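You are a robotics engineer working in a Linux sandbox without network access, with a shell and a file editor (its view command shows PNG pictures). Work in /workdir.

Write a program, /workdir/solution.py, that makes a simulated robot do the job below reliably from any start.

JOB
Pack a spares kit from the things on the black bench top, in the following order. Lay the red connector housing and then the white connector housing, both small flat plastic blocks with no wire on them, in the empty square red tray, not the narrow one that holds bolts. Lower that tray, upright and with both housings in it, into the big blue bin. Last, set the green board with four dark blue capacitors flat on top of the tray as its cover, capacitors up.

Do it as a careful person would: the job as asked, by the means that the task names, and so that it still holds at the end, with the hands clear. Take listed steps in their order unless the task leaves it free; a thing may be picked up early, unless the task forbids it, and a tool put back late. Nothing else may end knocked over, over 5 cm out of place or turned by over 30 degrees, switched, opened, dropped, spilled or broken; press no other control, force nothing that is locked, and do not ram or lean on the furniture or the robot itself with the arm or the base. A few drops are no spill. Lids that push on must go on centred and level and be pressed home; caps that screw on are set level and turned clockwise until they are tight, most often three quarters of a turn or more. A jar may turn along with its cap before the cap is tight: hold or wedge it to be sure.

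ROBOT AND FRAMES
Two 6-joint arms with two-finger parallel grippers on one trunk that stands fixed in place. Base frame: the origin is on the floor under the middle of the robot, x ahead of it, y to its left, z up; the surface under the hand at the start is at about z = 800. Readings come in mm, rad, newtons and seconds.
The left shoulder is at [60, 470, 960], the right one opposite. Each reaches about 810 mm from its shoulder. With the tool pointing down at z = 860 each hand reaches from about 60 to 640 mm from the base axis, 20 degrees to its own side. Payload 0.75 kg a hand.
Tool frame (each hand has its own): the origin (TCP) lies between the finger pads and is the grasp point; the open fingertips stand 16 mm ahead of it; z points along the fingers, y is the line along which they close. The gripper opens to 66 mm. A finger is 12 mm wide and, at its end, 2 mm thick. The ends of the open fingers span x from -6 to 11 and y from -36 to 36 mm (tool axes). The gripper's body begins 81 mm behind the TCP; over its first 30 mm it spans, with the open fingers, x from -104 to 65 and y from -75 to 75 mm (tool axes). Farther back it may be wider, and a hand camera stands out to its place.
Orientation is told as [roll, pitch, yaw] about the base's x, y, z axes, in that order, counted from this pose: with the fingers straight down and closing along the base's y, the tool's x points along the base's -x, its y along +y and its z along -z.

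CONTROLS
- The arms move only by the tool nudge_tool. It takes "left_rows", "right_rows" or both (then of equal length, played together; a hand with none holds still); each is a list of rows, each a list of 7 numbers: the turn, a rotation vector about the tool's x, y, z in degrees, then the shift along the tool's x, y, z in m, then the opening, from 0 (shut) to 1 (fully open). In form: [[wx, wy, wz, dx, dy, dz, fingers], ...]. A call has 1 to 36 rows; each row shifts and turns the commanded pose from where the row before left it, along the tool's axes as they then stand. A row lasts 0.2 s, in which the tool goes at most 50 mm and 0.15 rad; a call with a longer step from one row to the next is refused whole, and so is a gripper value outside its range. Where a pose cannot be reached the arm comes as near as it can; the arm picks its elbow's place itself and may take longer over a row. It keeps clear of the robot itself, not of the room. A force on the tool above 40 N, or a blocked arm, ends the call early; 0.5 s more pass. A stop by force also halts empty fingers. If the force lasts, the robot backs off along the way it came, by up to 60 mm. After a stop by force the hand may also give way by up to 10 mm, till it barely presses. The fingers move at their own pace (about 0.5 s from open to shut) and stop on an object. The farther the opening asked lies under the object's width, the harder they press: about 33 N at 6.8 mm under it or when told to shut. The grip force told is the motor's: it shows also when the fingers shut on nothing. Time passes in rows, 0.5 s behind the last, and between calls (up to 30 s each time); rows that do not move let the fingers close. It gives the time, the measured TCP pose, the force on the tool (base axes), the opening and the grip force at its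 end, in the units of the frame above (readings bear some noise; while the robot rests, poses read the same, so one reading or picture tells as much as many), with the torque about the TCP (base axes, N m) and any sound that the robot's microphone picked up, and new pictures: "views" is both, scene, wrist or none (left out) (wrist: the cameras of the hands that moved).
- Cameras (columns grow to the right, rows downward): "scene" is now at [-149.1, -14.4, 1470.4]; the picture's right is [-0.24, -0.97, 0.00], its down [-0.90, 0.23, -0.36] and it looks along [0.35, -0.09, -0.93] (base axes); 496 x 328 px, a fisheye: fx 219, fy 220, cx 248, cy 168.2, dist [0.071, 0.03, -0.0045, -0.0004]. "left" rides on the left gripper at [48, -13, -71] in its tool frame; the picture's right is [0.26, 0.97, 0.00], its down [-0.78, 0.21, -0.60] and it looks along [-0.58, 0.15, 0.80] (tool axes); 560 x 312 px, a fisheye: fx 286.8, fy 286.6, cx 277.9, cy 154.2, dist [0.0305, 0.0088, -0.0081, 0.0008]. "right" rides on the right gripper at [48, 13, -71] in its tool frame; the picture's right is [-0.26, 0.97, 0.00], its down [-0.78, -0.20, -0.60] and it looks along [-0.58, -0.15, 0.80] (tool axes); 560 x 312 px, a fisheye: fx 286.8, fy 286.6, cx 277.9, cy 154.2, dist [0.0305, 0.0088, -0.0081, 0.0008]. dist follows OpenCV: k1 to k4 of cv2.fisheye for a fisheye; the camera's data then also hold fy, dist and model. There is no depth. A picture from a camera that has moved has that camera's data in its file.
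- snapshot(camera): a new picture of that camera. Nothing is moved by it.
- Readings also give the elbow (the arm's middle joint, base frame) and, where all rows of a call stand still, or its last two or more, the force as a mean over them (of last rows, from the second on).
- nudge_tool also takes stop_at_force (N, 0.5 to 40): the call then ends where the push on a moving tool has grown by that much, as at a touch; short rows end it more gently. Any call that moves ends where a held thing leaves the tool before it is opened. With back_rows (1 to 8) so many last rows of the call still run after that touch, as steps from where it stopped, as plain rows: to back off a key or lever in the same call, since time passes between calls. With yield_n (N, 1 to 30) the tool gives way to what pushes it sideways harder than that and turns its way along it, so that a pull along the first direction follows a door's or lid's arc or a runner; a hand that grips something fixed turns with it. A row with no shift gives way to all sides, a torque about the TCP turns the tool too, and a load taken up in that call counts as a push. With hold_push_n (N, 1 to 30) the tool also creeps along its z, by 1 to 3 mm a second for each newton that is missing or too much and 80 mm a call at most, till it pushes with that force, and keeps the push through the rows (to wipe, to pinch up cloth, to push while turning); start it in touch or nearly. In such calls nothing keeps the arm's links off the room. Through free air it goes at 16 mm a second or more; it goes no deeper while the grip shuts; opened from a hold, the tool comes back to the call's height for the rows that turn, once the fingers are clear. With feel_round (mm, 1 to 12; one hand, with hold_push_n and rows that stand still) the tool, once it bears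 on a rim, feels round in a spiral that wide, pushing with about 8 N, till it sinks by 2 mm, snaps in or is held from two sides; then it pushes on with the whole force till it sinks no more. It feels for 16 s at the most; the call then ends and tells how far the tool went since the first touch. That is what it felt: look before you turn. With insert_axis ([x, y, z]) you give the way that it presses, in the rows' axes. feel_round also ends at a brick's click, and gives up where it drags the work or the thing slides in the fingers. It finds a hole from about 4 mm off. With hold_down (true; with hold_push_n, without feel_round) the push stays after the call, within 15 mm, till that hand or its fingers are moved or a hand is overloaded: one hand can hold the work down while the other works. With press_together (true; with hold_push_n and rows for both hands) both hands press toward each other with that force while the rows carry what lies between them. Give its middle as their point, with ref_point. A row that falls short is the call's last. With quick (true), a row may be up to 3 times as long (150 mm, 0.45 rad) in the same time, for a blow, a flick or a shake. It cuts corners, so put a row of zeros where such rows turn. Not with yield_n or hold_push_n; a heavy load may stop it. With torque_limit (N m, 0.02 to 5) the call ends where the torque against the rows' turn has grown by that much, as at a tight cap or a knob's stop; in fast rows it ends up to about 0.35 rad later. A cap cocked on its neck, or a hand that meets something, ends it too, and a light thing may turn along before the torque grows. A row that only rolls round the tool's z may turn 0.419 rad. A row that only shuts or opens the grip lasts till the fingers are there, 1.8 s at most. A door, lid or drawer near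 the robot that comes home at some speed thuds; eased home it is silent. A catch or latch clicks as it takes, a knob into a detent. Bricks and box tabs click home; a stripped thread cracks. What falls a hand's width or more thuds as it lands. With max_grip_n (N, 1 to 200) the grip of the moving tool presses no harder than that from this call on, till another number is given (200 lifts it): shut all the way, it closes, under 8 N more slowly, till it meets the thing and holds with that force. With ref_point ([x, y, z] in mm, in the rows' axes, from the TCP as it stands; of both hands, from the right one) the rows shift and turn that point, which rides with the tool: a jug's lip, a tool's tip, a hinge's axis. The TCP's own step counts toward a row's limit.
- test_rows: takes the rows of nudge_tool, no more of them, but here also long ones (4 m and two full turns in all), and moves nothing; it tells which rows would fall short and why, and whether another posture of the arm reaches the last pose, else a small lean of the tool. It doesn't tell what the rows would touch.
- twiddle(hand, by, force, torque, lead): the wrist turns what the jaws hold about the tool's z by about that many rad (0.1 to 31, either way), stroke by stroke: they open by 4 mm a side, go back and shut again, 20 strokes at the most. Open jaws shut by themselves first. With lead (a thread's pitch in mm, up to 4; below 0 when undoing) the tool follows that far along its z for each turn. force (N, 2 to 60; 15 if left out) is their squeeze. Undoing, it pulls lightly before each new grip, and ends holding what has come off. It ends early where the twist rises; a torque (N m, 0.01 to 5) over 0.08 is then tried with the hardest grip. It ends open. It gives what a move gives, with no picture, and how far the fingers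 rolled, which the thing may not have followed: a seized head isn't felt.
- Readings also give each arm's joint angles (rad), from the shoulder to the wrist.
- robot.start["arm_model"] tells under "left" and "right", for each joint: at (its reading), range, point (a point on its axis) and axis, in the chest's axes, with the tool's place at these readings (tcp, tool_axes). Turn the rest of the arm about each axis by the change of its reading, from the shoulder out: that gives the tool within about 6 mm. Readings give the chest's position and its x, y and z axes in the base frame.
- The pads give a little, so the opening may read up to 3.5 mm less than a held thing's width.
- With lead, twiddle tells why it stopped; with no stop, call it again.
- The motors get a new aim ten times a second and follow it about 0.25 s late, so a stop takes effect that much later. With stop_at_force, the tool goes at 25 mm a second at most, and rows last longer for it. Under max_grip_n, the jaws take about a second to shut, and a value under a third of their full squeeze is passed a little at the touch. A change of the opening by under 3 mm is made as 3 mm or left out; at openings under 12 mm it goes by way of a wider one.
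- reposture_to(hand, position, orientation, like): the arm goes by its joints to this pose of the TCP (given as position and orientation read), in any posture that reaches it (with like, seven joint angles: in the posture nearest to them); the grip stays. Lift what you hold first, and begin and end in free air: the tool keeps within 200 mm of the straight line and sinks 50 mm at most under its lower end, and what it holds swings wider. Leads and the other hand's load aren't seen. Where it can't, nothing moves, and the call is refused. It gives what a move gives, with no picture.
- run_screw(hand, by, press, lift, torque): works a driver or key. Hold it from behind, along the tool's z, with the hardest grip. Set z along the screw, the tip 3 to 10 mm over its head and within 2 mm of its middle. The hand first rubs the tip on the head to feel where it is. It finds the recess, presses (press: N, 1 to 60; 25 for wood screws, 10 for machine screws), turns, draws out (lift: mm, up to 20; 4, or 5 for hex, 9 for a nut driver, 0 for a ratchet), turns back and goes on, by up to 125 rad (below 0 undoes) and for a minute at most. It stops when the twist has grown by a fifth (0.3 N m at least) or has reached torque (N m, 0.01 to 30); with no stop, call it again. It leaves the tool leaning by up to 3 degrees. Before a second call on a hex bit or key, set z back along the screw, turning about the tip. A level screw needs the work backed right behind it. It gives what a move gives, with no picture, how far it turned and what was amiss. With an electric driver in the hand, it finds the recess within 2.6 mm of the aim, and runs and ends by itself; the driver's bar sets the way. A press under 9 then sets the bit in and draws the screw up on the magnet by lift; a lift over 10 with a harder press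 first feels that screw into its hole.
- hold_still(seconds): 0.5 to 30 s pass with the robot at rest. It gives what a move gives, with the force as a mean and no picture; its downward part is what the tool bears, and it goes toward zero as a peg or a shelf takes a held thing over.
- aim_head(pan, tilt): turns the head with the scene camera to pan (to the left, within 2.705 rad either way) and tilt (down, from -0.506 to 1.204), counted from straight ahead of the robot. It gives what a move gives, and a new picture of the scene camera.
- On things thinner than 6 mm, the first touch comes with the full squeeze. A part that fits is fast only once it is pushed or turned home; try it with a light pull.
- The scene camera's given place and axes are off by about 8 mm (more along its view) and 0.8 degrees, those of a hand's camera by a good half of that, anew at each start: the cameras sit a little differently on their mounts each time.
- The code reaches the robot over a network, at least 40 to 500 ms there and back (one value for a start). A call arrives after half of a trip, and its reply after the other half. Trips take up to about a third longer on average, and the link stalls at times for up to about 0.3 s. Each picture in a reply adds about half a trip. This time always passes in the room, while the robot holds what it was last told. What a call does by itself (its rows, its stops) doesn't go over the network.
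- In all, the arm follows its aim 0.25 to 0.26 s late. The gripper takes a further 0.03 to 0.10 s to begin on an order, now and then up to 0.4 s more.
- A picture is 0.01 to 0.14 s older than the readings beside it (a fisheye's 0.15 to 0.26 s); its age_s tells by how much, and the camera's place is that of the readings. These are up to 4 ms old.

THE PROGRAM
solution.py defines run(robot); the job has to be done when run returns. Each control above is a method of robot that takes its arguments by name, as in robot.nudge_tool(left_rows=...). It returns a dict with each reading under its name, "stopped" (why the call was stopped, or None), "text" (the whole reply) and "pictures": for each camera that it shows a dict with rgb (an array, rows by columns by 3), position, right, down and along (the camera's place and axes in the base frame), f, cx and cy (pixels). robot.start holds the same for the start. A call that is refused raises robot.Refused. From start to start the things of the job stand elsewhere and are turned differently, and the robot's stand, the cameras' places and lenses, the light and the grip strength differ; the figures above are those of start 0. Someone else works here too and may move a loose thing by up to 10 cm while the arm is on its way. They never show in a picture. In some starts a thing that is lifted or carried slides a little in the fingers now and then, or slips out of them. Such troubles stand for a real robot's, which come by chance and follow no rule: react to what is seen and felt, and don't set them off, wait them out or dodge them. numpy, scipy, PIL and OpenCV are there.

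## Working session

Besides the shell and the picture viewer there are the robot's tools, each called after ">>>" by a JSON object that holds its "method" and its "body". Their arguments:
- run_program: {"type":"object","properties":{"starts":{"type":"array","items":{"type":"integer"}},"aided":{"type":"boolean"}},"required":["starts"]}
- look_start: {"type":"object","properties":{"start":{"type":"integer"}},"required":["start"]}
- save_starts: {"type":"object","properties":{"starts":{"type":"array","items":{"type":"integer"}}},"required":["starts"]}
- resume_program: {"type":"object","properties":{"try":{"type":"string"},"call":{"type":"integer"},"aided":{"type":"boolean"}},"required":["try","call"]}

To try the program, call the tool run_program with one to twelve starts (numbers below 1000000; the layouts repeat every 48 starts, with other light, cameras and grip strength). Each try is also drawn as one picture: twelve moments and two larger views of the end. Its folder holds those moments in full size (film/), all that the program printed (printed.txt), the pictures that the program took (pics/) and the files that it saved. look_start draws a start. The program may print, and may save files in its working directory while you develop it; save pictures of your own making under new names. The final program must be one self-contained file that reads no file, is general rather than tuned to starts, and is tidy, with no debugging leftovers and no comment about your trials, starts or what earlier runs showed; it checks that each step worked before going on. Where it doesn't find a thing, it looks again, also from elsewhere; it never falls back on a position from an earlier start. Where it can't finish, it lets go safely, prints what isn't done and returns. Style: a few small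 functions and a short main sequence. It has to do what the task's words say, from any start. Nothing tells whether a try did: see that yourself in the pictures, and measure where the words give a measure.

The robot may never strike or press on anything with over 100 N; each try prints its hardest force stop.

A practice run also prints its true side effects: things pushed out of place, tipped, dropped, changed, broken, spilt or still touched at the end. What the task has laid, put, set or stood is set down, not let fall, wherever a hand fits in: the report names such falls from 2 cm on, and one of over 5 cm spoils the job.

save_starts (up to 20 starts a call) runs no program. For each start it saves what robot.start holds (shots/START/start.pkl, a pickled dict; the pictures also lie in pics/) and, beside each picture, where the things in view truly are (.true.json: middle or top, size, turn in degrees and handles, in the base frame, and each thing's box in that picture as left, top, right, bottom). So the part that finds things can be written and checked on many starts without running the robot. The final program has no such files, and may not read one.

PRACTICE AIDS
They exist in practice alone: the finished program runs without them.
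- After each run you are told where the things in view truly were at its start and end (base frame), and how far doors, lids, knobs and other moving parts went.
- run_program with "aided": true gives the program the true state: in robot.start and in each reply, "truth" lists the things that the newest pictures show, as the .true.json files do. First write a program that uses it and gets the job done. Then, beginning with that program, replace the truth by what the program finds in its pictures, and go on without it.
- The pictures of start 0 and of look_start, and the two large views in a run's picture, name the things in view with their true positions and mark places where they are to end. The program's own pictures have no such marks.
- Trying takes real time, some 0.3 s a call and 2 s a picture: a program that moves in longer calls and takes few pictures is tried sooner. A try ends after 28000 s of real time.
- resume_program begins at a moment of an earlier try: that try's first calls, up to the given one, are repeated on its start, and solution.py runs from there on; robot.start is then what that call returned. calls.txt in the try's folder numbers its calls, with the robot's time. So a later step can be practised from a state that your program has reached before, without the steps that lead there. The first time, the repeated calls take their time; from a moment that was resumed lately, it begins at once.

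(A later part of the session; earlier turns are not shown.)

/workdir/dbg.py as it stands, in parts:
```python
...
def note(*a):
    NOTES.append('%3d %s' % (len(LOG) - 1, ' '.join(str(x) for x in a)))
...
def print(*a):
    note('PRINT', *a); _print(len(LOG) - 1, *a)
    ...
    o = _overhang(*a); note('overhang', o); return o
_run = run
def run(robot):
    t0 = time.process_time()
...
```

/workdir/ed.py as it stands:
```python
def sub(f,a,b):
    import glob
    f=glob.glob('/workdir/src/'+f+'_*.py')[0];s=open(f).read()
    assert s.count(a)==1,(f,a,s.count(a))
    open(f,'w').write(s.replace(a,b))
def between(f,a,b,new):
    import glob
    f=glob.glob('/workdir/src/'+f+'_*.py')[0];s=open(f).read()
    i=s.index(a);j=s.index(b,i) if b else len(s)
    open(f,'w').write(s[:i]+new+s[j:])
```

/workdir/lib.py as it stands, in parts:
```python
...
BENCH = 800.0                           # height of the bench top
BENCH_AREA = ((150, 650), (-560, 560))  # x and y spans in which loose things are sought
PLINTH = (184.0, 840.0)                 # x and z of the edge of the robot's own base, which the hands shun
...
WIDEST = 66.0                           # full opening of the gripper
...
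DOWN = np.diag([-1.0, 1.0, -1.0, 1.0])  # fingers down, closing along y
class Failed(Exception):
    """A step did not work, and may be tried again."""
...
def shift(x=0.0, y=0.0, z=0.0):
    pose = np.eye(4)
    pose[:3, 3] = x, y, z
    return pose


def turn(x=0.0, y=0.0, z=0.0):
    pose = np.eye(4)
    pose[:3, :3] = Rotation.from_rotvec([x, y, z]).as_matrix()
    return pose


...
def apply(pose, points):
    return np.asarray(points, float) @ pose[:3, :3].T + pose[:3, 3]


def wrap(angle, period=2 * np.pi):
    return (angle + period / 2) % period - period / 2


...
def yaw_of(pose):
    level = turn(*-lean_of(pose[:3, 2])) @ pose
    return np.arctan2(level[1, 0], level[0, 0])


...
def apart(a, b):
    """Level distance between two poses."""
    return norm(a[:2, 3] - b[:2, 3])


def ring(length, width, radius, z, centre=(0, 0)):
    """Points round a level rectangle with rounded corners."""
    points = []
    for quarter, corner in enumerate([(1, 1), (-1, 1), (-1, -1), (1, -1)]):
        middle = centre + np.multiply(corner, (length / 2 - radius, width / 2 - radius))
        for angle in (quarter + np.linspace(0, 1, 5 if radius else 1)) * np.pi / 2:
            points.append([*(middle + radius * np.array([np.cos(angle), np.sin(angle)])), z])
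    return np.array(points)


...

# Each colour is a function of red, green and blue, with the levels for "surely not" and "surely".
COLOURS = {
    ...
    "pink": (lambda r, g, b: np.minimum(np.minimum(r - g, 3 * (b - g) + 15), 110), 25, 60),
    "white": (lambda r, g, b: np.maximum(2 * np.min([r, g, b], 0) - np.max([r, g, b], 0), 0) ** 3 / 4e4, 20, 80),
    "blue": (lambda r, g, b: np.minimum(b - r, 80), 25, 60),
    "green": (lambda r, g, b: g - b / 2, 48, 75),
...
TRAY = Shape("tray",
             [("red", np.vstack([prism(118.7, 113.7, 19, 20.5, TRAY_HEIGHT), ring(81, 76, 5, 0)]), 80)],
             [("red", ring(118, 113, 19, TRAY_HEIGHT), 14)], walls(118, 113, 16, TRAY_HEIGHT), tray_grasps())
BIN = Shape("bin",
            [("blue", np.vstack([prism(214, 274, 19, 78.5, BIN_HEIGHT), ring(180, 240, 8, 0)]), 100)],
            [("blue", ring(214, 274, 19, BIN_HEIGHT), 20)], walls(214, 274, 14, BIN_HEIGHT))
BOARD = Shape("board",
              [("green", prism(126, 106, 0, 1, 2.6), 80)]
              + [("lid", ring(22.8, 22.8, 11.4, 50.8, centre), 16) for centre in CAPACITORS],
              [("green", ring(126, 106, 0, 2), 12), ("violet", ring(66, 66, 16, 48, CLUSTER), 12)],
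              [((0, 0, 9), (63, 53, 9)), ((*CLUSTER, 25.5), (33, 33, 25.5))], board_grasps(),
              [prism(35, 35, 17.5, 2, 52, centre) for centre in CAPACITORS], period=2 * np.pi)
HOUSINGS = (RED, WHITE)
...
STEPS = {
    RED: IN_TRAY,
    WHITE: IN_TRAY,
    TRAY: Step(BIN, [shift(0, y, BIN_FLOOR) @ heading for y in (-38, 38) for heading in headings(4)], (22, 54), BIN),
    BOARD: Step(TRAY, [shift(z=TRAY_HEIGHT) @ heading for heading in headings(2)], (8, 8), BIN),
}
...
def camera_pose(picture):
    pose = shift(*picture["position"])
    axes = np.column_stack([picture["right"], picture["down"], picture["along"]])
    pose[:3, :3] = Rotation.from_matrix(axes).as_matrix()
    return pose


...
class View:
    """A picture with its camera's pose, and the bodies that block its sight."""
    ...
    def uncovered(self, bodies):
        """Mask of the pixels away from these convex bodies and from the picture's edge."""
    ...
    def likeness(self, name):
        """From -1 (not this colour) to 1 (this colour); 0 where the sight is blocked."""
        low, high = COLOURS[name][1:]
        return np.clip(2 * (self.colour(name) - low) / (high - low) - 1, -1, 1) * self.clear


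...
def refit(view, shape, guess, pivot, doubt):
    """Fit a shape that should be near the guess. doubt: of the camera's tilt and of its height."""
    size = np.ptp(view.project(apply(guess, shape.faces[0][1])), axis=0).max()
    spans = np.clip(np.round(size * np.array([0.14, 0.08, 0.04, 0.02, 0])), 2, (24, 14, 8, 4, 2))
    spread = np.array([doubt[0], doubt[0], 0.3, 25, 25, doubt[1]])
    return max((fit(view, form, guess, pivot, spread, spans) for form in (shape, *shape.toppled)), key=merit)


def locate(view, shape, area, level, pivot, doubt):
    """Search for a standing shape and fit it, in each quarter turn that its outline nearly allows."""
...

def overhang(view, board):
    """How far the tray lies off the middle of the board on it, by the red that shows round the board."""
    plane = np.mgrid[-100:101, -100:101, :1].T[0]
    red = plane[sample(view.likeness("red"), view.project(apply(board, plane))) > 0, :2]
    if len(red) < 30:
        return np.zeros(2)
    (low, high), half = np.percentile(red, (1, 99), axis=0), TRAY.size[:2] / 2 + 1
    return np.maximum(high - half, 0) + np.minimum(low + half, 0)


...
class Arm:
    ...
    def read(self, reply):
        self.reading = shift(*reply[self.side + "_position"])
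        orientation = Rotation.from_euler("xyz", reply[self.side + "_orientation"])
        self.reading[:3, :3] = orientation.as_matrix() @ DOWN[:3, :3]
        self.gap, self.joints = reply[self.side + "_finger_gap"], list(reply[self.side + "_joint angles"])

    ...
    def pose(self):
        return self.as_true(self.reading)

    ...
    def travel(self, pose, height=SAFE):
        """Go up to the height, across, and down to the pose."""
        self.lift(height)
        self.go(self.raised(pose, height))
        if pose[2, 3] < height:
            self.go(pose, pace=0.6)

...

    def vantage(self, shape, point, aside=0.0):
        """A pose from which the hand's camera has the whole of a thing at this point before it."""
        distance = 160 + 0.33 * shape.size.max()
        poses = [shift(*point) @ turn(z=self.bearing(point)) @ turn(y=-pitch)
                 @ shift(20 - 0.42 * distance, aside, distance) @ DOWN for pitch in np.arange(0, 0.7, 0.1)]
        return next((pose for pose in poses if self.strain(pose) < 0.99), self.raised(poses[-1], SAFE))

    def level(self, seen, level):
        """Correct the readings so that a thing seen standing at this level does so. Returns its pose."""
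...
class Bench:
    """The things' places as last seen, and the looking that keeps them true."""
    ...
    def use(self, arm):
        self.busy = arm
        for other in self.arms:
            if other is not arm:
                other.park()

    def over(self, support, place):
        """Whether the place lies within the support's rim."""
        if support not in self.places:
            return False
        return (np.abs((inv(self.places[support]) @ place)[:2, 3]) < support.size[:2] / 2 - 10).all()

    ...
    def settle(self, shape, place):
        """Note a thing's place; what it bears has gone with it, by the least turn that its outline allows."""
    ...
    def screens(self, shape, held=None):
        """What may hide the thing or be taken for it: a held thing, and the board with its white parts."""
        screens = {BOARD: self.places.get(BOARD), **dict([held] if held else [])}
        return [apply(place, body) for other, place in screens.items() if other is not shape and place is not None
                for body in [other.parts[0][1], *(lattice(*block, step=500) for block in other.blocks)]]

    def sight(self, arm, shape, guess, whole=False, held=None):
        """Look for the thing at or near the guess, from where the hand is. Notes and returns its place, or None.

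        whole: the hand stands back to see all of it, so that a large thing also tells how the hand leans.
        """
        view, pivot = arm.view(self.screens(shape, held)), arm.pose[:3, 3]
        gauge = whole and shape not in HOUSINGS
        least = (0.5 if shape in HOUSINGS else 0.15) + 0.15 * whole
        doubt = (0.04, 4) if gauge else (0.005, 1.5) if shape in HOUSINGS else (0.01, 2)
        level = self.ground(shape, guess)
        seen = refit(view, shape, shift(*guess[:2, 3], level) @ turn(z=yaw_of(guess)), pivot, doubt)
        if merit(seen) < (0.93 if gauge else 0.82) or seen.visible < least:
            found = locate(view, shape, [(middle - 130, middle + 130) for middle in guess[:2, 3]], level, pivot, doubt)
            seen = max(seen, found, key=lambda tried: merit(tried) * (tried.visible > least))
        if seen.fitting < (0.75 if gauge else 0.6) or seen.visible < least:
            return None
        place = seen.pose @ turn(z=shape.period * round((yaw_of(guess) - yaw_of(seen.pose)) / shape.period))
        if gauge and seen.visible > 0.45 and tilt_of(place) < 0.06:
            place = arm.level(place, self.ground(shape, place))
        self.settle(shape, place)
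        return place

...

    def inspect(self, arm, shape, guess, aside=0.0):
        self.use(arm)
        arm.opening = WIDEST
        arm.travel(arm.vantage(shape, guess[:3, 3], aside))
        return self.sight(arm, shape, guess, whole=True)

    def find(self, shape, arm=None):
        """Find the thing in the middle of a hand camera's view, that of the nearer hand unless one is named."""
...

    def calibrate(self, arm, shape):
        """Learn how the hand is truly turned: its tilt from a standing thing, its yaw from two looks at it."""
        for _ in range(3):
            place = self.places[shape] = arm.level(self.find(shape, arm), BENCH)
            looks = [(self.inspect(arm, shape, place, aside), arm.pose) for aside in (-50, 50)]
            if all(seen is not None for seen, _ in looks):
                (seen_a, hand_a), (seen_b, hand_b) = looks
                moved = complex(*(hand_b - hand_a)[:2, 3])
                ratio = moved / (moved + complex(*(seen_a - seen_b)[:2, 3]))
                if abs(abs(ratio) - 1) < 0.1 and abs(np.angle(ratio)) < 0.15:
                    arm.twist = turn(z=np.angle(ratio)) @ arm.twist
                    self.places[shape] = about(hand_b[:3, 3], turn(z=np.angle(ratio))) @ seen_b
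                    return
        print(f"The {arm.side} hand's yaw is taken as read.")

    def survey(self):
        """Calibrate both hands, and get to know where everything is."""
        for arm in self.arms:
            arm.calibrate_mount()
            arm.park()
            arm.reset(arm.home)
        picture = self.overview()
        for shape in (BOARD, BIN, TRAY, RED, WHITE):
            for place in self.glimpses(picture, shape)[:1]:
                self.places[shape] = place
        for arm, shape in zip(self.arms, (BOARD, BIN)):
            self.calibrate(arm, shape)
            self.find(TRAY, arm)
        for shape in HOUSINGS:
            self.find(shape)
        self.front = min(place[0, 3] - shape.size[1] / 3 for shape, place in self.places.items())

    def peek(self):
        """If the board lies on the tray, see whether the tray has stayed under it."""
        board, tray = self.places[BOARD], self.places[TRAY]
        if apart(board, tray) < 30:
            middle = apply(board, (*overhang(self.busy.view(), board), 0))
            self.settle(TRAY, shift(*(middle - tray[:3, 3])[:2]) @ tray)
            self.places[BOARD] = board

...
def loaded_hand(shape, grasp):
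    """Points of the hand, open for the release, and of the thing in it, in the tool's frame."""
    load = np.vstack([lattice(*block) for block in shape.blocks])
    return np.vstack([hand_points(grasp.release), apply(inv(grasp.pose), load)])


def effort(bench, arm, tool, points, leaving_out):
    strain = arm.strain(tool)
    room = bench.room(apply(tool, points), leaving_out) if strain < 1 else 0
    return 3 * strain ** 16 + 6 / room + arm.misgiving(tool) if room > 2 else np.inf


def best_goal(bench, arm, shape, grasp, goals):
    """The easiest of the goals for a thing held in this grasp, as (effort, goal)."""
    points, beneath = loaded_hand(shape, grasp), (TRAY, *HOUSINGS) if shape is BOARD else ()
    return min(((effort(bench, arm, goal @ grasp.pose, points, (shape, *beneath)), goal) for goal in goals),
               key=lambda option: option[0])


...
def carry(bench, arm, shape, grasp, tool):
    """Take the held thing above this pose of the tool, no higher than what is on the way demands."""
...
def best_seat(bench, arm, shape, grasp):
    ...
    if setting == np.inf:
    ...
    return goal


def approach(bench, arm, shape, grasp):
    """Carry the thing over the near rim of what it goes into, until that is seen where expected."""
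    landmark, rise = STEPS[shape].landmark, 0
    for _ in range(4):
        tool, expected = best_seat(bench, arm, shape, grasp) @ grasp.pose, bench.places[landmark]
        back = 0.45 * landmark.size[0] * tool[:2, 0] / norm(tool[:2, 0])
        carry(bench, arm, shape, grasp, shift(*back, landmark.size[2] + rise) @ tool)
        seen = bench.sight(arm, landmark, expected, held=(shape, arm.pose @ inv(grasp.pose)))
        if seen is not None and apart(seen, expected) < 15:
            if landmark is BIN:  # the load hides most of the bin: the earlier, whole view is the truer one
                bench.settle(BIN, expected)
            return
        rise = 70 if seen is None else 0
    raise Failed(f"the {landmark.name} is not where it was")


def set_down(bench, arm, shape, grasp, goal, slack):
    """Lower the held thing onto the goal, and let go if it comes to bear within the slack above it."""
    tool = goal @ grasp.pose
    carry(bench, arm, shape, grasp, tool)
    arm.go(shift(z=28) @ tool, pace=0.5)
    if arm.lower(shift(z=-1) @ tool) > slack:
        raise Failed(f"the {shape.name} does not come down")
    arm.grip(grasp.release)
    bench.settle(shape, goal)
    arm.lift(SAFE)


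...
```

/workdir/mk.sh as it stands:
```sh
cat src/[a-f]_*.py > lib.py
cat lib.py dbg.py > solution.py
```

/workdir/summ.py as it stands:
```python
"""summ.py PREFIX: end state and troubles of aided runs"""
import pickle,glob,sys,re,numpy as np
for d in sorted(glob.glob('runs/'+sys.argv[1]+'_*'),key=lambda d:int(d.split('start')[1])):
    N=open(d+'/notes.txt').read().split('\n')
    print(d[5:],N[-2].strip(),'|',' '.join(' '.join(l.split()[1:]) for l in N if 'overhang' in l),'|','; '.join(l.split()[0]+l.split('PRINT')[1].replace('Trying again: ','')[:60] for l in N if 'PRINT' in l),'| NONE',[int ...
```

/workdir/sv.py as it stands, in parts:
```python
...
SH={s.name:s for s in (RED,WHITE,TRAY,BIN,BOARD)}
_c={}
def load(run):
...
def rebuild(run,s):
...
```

View /workdir/v/a.png

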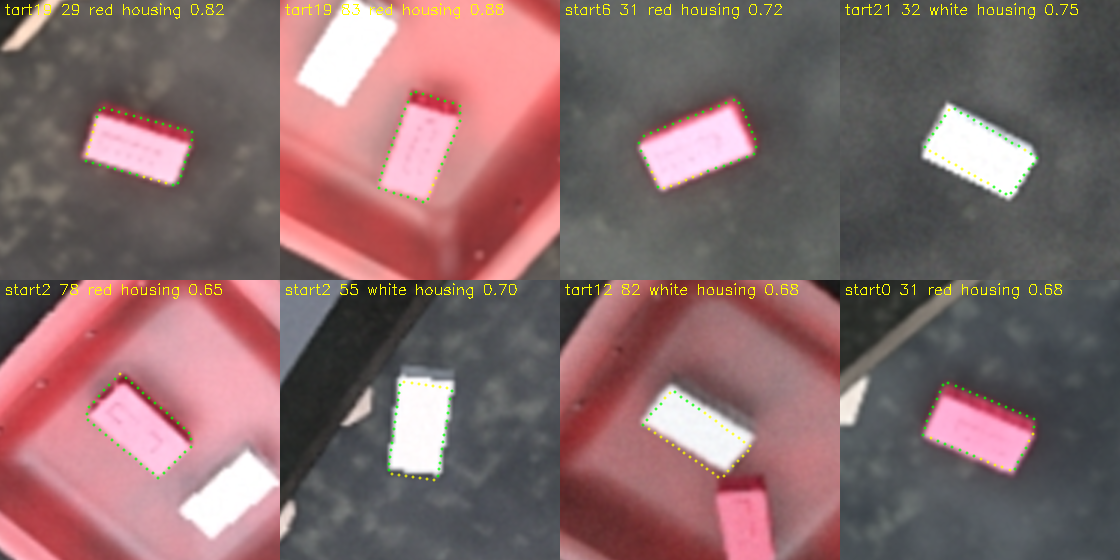

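```bash
cd /workdir; cat > /tmp/e4.py <<'E'
from ed import *
sub('a', "BENCH_AREA = ((150, 650), (-560, 560))", "BENCH_AREA = ((150, 620), (-560, 560))")
sub('b', '''    "white": (lambda r, g, b: np.maximum(2 * np.min([r, g, b], 0) - np.max([r, g, b], 0), 0) ** 3 / 4e4, 20, 80),
''', '''    "white": (whiteness, 20, 80),
''')
sub('b', '''# Each colour is a function''', '''def whiteness(r, g, b):
    """High where it is bright and without tint; glare turns the red housing a pale pink, which must not count."""
    purity = 2 * np.min([r, g, b], 0) - np.max([r, g, b], 0) - 4 * np.maximum(r - g - 18, 0)
    return np.maximum(purity, 0) ** 3 / 4e4


# Each colour is a function''')
sub('c', '''def overhang(view, board):''', '''def mismatch(view, shape, place):
    """The share of the pixels on and round a thing's place whose colour speaks against its being there."""
    colour, body, _ = shape.parts[0]
    outside, beyond = (view.uncovered([apply(place, body * (scale, scale, 1))]) for scale in (1, 1.6))
    wrong = view.likeness(colour) * (2 * outside - 1) > 0.5
    return (wrong[beyond == 0].sum() + 100) / (view.clear[beyond == 0].sum() + 100)


def overhang(view, board):''')
sub('e', '''            found = locate(view, shape, [(middle - 130, middle + 130) for middle in guess[:2, 3]], level, pivot, doubt)
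''', '''            found = locate(view, shape, around(guess, 130), level, pivot, doubt)
''')
sub('a', '''def ring(length''', '''def around(pose, distance):
    """The part of the bench within this distance of the pose, as x and y spans."""
    return [np.clip((middle - distance, middle + distance), *span) + (0, 5)
            for middle, span in zip(pose[:2, 3], BENCH_AREA)]


def ring(length''')
between('e', '''    def calibrate(self, arm, shape):''', '''    def survey(self):''', '''    def calibrate(self, arm, shape, picture):
        """Learn how the hand is truly turned: its tilt from a standing thing, its yaw from the head's picture of it."""
        self.places[shape] = arm.level(self.find(shape, arm), BENCH)
        seen, view = self.find(shape, arm), View(picture, camera_pose(picture))
        told = locate(view, shape, around(seen, 40), BENCH, view.camera[:3, 3], (0.01, 8))
        error = wrap(yaw_of(told.pose) - yaw_of(seen), np.pi / 2)
        if told.fitting > 0.5 and abs(error) < 0.2:
            arm.twist = turn(z=error) @ arm.twist
            self.find(shape, arm)
        else:
            print(f"The {arm.side} hand's yaw is taken as read.")

''')
sub('e', "            self.calibrate(arm, shape)\n", "            self.calibrate(arm, shape, picture)\n")
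sub('e', '''    def inspect(self, arm, shape, guess, aside=0.0):
        self.use(arm)
        arm.opening = WIDEST
        arm.travel(arm.vantage(shape, guess[:3, 3], aside))
''', '''    def inspect(self, arm, shape, guess):
        self.use(arm)
        arm.opening = WIDEST
        arm.travel(arm.vantage(shape, guess[:3, 3]))
''')
sub('d', "    def vantage(self, shape, point, aside=0.0):", "    def vantage(self, shape, point):")
sub('d', "@ shift(20 - 0.42 * distance, aside, distance) @ DOWN", "@ shift(20 - 0.42 * distance, 0, distance) @ DOWN")
sub('e', '''            middle = apply(board, (*overhang(self.busy.view(), board), 0))
            self.settle(TRAY, shift(*(middle - tray[:3, 3])[:2]) @ tray)
''', '''            view = self.busy.view(self.screens(TRAY))
            tray = shift(*(apply(board, (*overhang(view, board), 0)) - tray[:3, 3])[:2]) @ tray
            seen = refit(view, TRAY, tray, self.busy.pose[:3, 3], (0.005, 1))
            self.settle(TRAY, seen.pose if seen.fitting > 0.8 and seen.visible > 0.2 else tray)
''')
between('f', '''def approach(''', '''def set_down(''', '''def approach(bench, arm, shape, grasp):
    """Carry the thing over the near rim of what it goes into, until that is seen where expected."""
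    landmark = STEPS[shape].landmark
    for _ in range(3):
        tool, expected = best_seat(bench, arm, shape, grasp) @ grasp.pose, bench.places[landmark]
        back = 0.45 * landmark.size[0] * tool[:2, 0] / norm(tool[:2, 0])
        carry(bench, arm, shape, grasp, shift(*back, landmark.size[2]) @ tool)
        held = shape, arm.pose @ inv(grasp.pose)
        # The load hides most of the bin's outline, so the earlier, whole view stands if the colours agree with it.
        if landmark is BIN and mismatch(arm.view(bench.screens(BIN, held)), BIN, expected) < 0.13:
            return
        seen = bench.sight(arm, landmark, expected, held=held)
        if seen is not None and apart(seen, expected) < 15:
            return
    raise Failed(f"the {landmark.name} is not where it was")


''')
sub('f', '''    """The easiest of the goals for a thing held in this grasp, as (effort, goal)."""
    points, beneath = loaded_hand(shape, grasp), (TRAY, *HOUSINGS) if shape is BOARD else ()
    return min(((effort(bench, arm, goal @ grasp.pose, points, (shape, *beneath)), goal) for goal in goals),
               key=lambda option: option[0])
''', '''    """The easiest of the goals for a thing held in this grasp, as (effort, goal). The less it turns, the better."""
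    points, leaving_out = loaded_hand(shape, grasp), (BOARD, TRAY, *HOUSINGS) if shape is BOARD else [shape]
    efforts = [effort(bench, arm, goal @ grasp.pose, points, leaving_out)
               + 0.1 * abs(yaw_of(inv(bench.places[shape]) @ goal)) for goal in goals]
    return min(efforts), goals[np.argmin(efforts)]
''')
E
PYTHONPATH=. python3 /tmp/e4.py; sh mk.sh; cat > t_hous.py <<'E'
from sv import *
import glob,sv
np.set_printoptions(suppress=True,precision=1,linewidth=150)
import lib
F=[];_r=lib.refit
def rf(*a):
    f=_r(*a);F.append(f);return f
lib.refit=rf
A=[]
for pre in sys.argv[1:]:
  for d in sorted(glob.glob('runs/'+pre+'_*')):
    run=d[5:]; sv._c.clear(); L,S=load(run)
    for s in S:
        if 'housing' not in s['shape']: continue
        a,v=rebuild(run,s); sh=SH[s['shape']]
        B=Bench(None,[a]); B.screens=lambda *x:s['screens']; B.ground=lambda *x:s['level']; F.clear()
        p=B.sight(a,sh,s['guess'],whole=bool(s['reach'])); o=s['place']
        if (p is None)!=(o is None) or (p is not None and apart(p,o)>2.5): print(run,s['i'],sh.name,None if o is None else o[:2,3],None if p is None else p[:2,3])
        if p is not None:
            f=[f for f in F if np.allclose(f[0][:3,3],p[:3,3])][0]; A.append((round(f.fitting,2),run[2]+run[9:],s['i'],sh.name[0],s['reach']))
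print(len(A),[(float(a[0]),*a[1:]) for a in sorted(A)[:25]])
E
(python3 t_hous.py 016 010 > /tmp/h1.txt & python3 t_hous.py 014 > /tmp/h2.txt; wait); cat /tmp/h1.txt /tmp/h2.txt
```

```text
016_start11 152 white housing [325.   98.4] None
016_start11 189 white housing [658.8 184.2] [614.4 142.1]
016_start11 191 white housing [663.  306.6] [658.9 187.2]
016_start11 193 white housing [682.8 344.6] [660.6 305.7]
010_start10 109 red housing None [392.    7.8]
010_start10 113 red housing None [393.3   7.3]
010_start10 121 red housing None [393.    7.7]
010_start13 79 red housing [441.5 -10. ] [443.4  -8.3]
010_start13 138 red housing [ 366.8 -336.3] [ 369.9 -335.4]
010_start13 159 red housing [ 367.4 -337.3] [ 369.9 -336.5]
010_start13 189 red housing [ 366.7 -337.3] [ 369.3 -336.4]
010_start2 143 red housing [ 376.1 -343.4] [ 378.8 -342.9]
010_start8 56 white housing [ 311.8 -101.4] [313.5 -99.4]
010_start8 60 white housing None [ 304.9 -111.8]
010_start8 69 white housing [ 311.3 -102.1] [ 313.3 -100. ]
010_start8 71 white housing [ 311.1 -102.6] [313.7 -99.5]
010_start8 75 white housing None [ 305.  -111.3]
010_start8 84 white housing [ 310.8 -102.8] [313.5 -99.4]
010_start8 86 white housing [ 310.5 -103.3] [313.3 -99.7]
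010_start8 90 white housing None [ 305.6 -111.6]
010_start8 99 white housing [ 310.2 -103.4] [313.3 -99.6]
010_start8 101 white housing [ 310.1 -103.6] [313.1 -99.9]
010_start8 105 white housing None [ 306.2 -112. ]
010_start8 114 white housing [ 309.8 -103.8] [ 312.9 -100. ]
010_start8 116 white housing [ 309.7 -103.8] [313.4 -99.4]
010_start8 120 white housing None [ 305.8 -111.9]
010_start8 129 white housing [ 309.9 -103.8] [313.5 -99.5]
010_start8 131 white housing [ 309.7 -103.9] [313.3 -99.7]
010_start8 135 white housing None [ 305.6 -111.6]
010_start8 144 white housing [ 310.  -103.6] [313.7 -99.3]
010_start8 146 white housing [ 310.  -103.9] [ 313.2 -100. ]
010_start8 150 white housing None [ 306.3 -111.8]
010_start8 159 white housing [ 310.1 -104. ] [313.4 -99.9]
010_start8 161 white housing [ 310.1 -103.9] [ 313.4 -100.2]
352 [(0.6, '611', 189, 'w', 130), (0.65, '010', 233, 'r', 130), (0.68, '010', 235, 'r', 130), (0.7, '611', 191, 'w', 130), (0.75, '621', 32, 'w', 130), (0.78, '00', 29, 'w', 130), (0.78, '010', 183, 'r', 130), (0.78, '611', 193, 'w', 130), (0.8, '010', 174, 'r', 130), (0.8, '011', 35, 'w', 130), (0.8, '03', 51, 'r', 130), (0.82, '00', 82, 'w', 130), (0.82, '010', 186, 'r', 0), (0.82, '03', 76, 'r', 130), (0.82, '616', 171, 'r', 130), (0.85, '010', 218, 'r', 0), (0.85, '03', 53, 'w', 130), (0.85, '05', 66, 'w', 0), (0.85, '08', 258, 'r', 130), (0.85, '08', 279, 'r', 130), (0.85, '616', 122, 'r', 130), (0.85, '623', 155, 'r', 130), (0.88, '010', 197, 'r', 130), (0.88, '010', 199, 'r', 130), (0.88, '010', 202, 'r', 0)]
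014_start11 37 white housing [329.9 198.6] [244.7  90. ]
014_start11 39 white housing [333.5 204.9] None
014_start11 66 white housing [334.3 206.7] None
014_start11 72 white housing [334.5 205.9] None
014_start11 74 white housing [333.9 206.3] None
014_start11 80 white housing [333.7 206.5] None
014_start11 82 white housing [333.8 206.4] None
014_start11 88 white housing [334.2 206.5] None
014_start11 90 white housing [334.3 206.4] None
014_start11 96 white housing [334.1 205.2] None
014_start11 98 white housing [333.8 205.6] None
014_start11 104 white housing [333.9 206.5] None
014_start11 106 white housing [333.  206.7] None
014_start11 112 white housing [333.2 207.1] None
014_start11 114 white housing [333.2 207. ] None
014_start11 120 white housing [333.6 206.7] None
014_start11 122 white housing [334.  206.4] None
014_start11 128 white housing [334.9 206. ] None
014_start11 130 white housing [334.1 206.6] None
014_start11 136 white housing [247.4  97.6] None
342 [(0.75, '418', 91, 'r', 130), (0.8, '413', 68, 'w', 0), (0.82, '414', 57, 'r', 130), (0.85, '411', 238, 'r', 130), (0.85, '411', 330, 'r', 130), (0.85, '417', 33, 'r', 130), (0.85, '417', 56, 'w', 130), (0.88, '415', 29, 'r', 130), (0.88, '417', 29, 'r', 130), (0.88, '417', 31, 'w', 130), (0.88, '419', 29, 'r', 130), (0.88, '419', 83, 'r', 130), (0.9, '411', 37, 'w', 130), (0.9, '411', 276, 'r', 130), (0.9, '411', 297, 'r', 130), (0.9, '413', 61, 'w', 130), (0.92, '410', 123, 'r', 130), (0.92, '411', 44, 'r', 0), (0.92, '414', 80, 'r', 130), (0.92, '415', 82, 'r', 130), (0.92, '416', 222, 'r', 130), (0.92, '417', 78, 'r', 130), (0.92, '419', 35, 'r', 130), (0.92, '47', 59, 'w', 130), (0.95, '410', 147, 'r', 130)]
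```

```bash
cd /workdir; cat > /tmp/e5.py <<'E'
from ed import *
sub('e', '''        if seen.fitting < (0.75 if gauge else 0.6) or seen.visible < least:
''', '''        lookalikes = gauge or (whole and not self.over(TRAY, seen.pose))
        if seen.fitting < (0.73 if lookalikes else 0.6) or seen.visible < least:
''')
E
PYTHONPATH=. python3 /tmp/e5.py; python3 - <<'E'
s=open('dbg.py').read()
s=s.replace("_run = run\n","""_mismatch = mismatch
def mismatch(*a):
    o = _mismatch(*a); note('mismatch %.2f' % o); return o
_run = run
""")
open('dbg.py','w').write(s)
s=open('summ.py').read()
s=s.replace("if 'overhang' in l","if 'overhang' in l or 'mismatch' in l").replace("' '.join(l.split()[1:])","' '.join(l.split()[2:])")
open('summ.py','w').write(s)
E
sh mk.sh; python3 -c "import solution"
```

```text
(no output)
```

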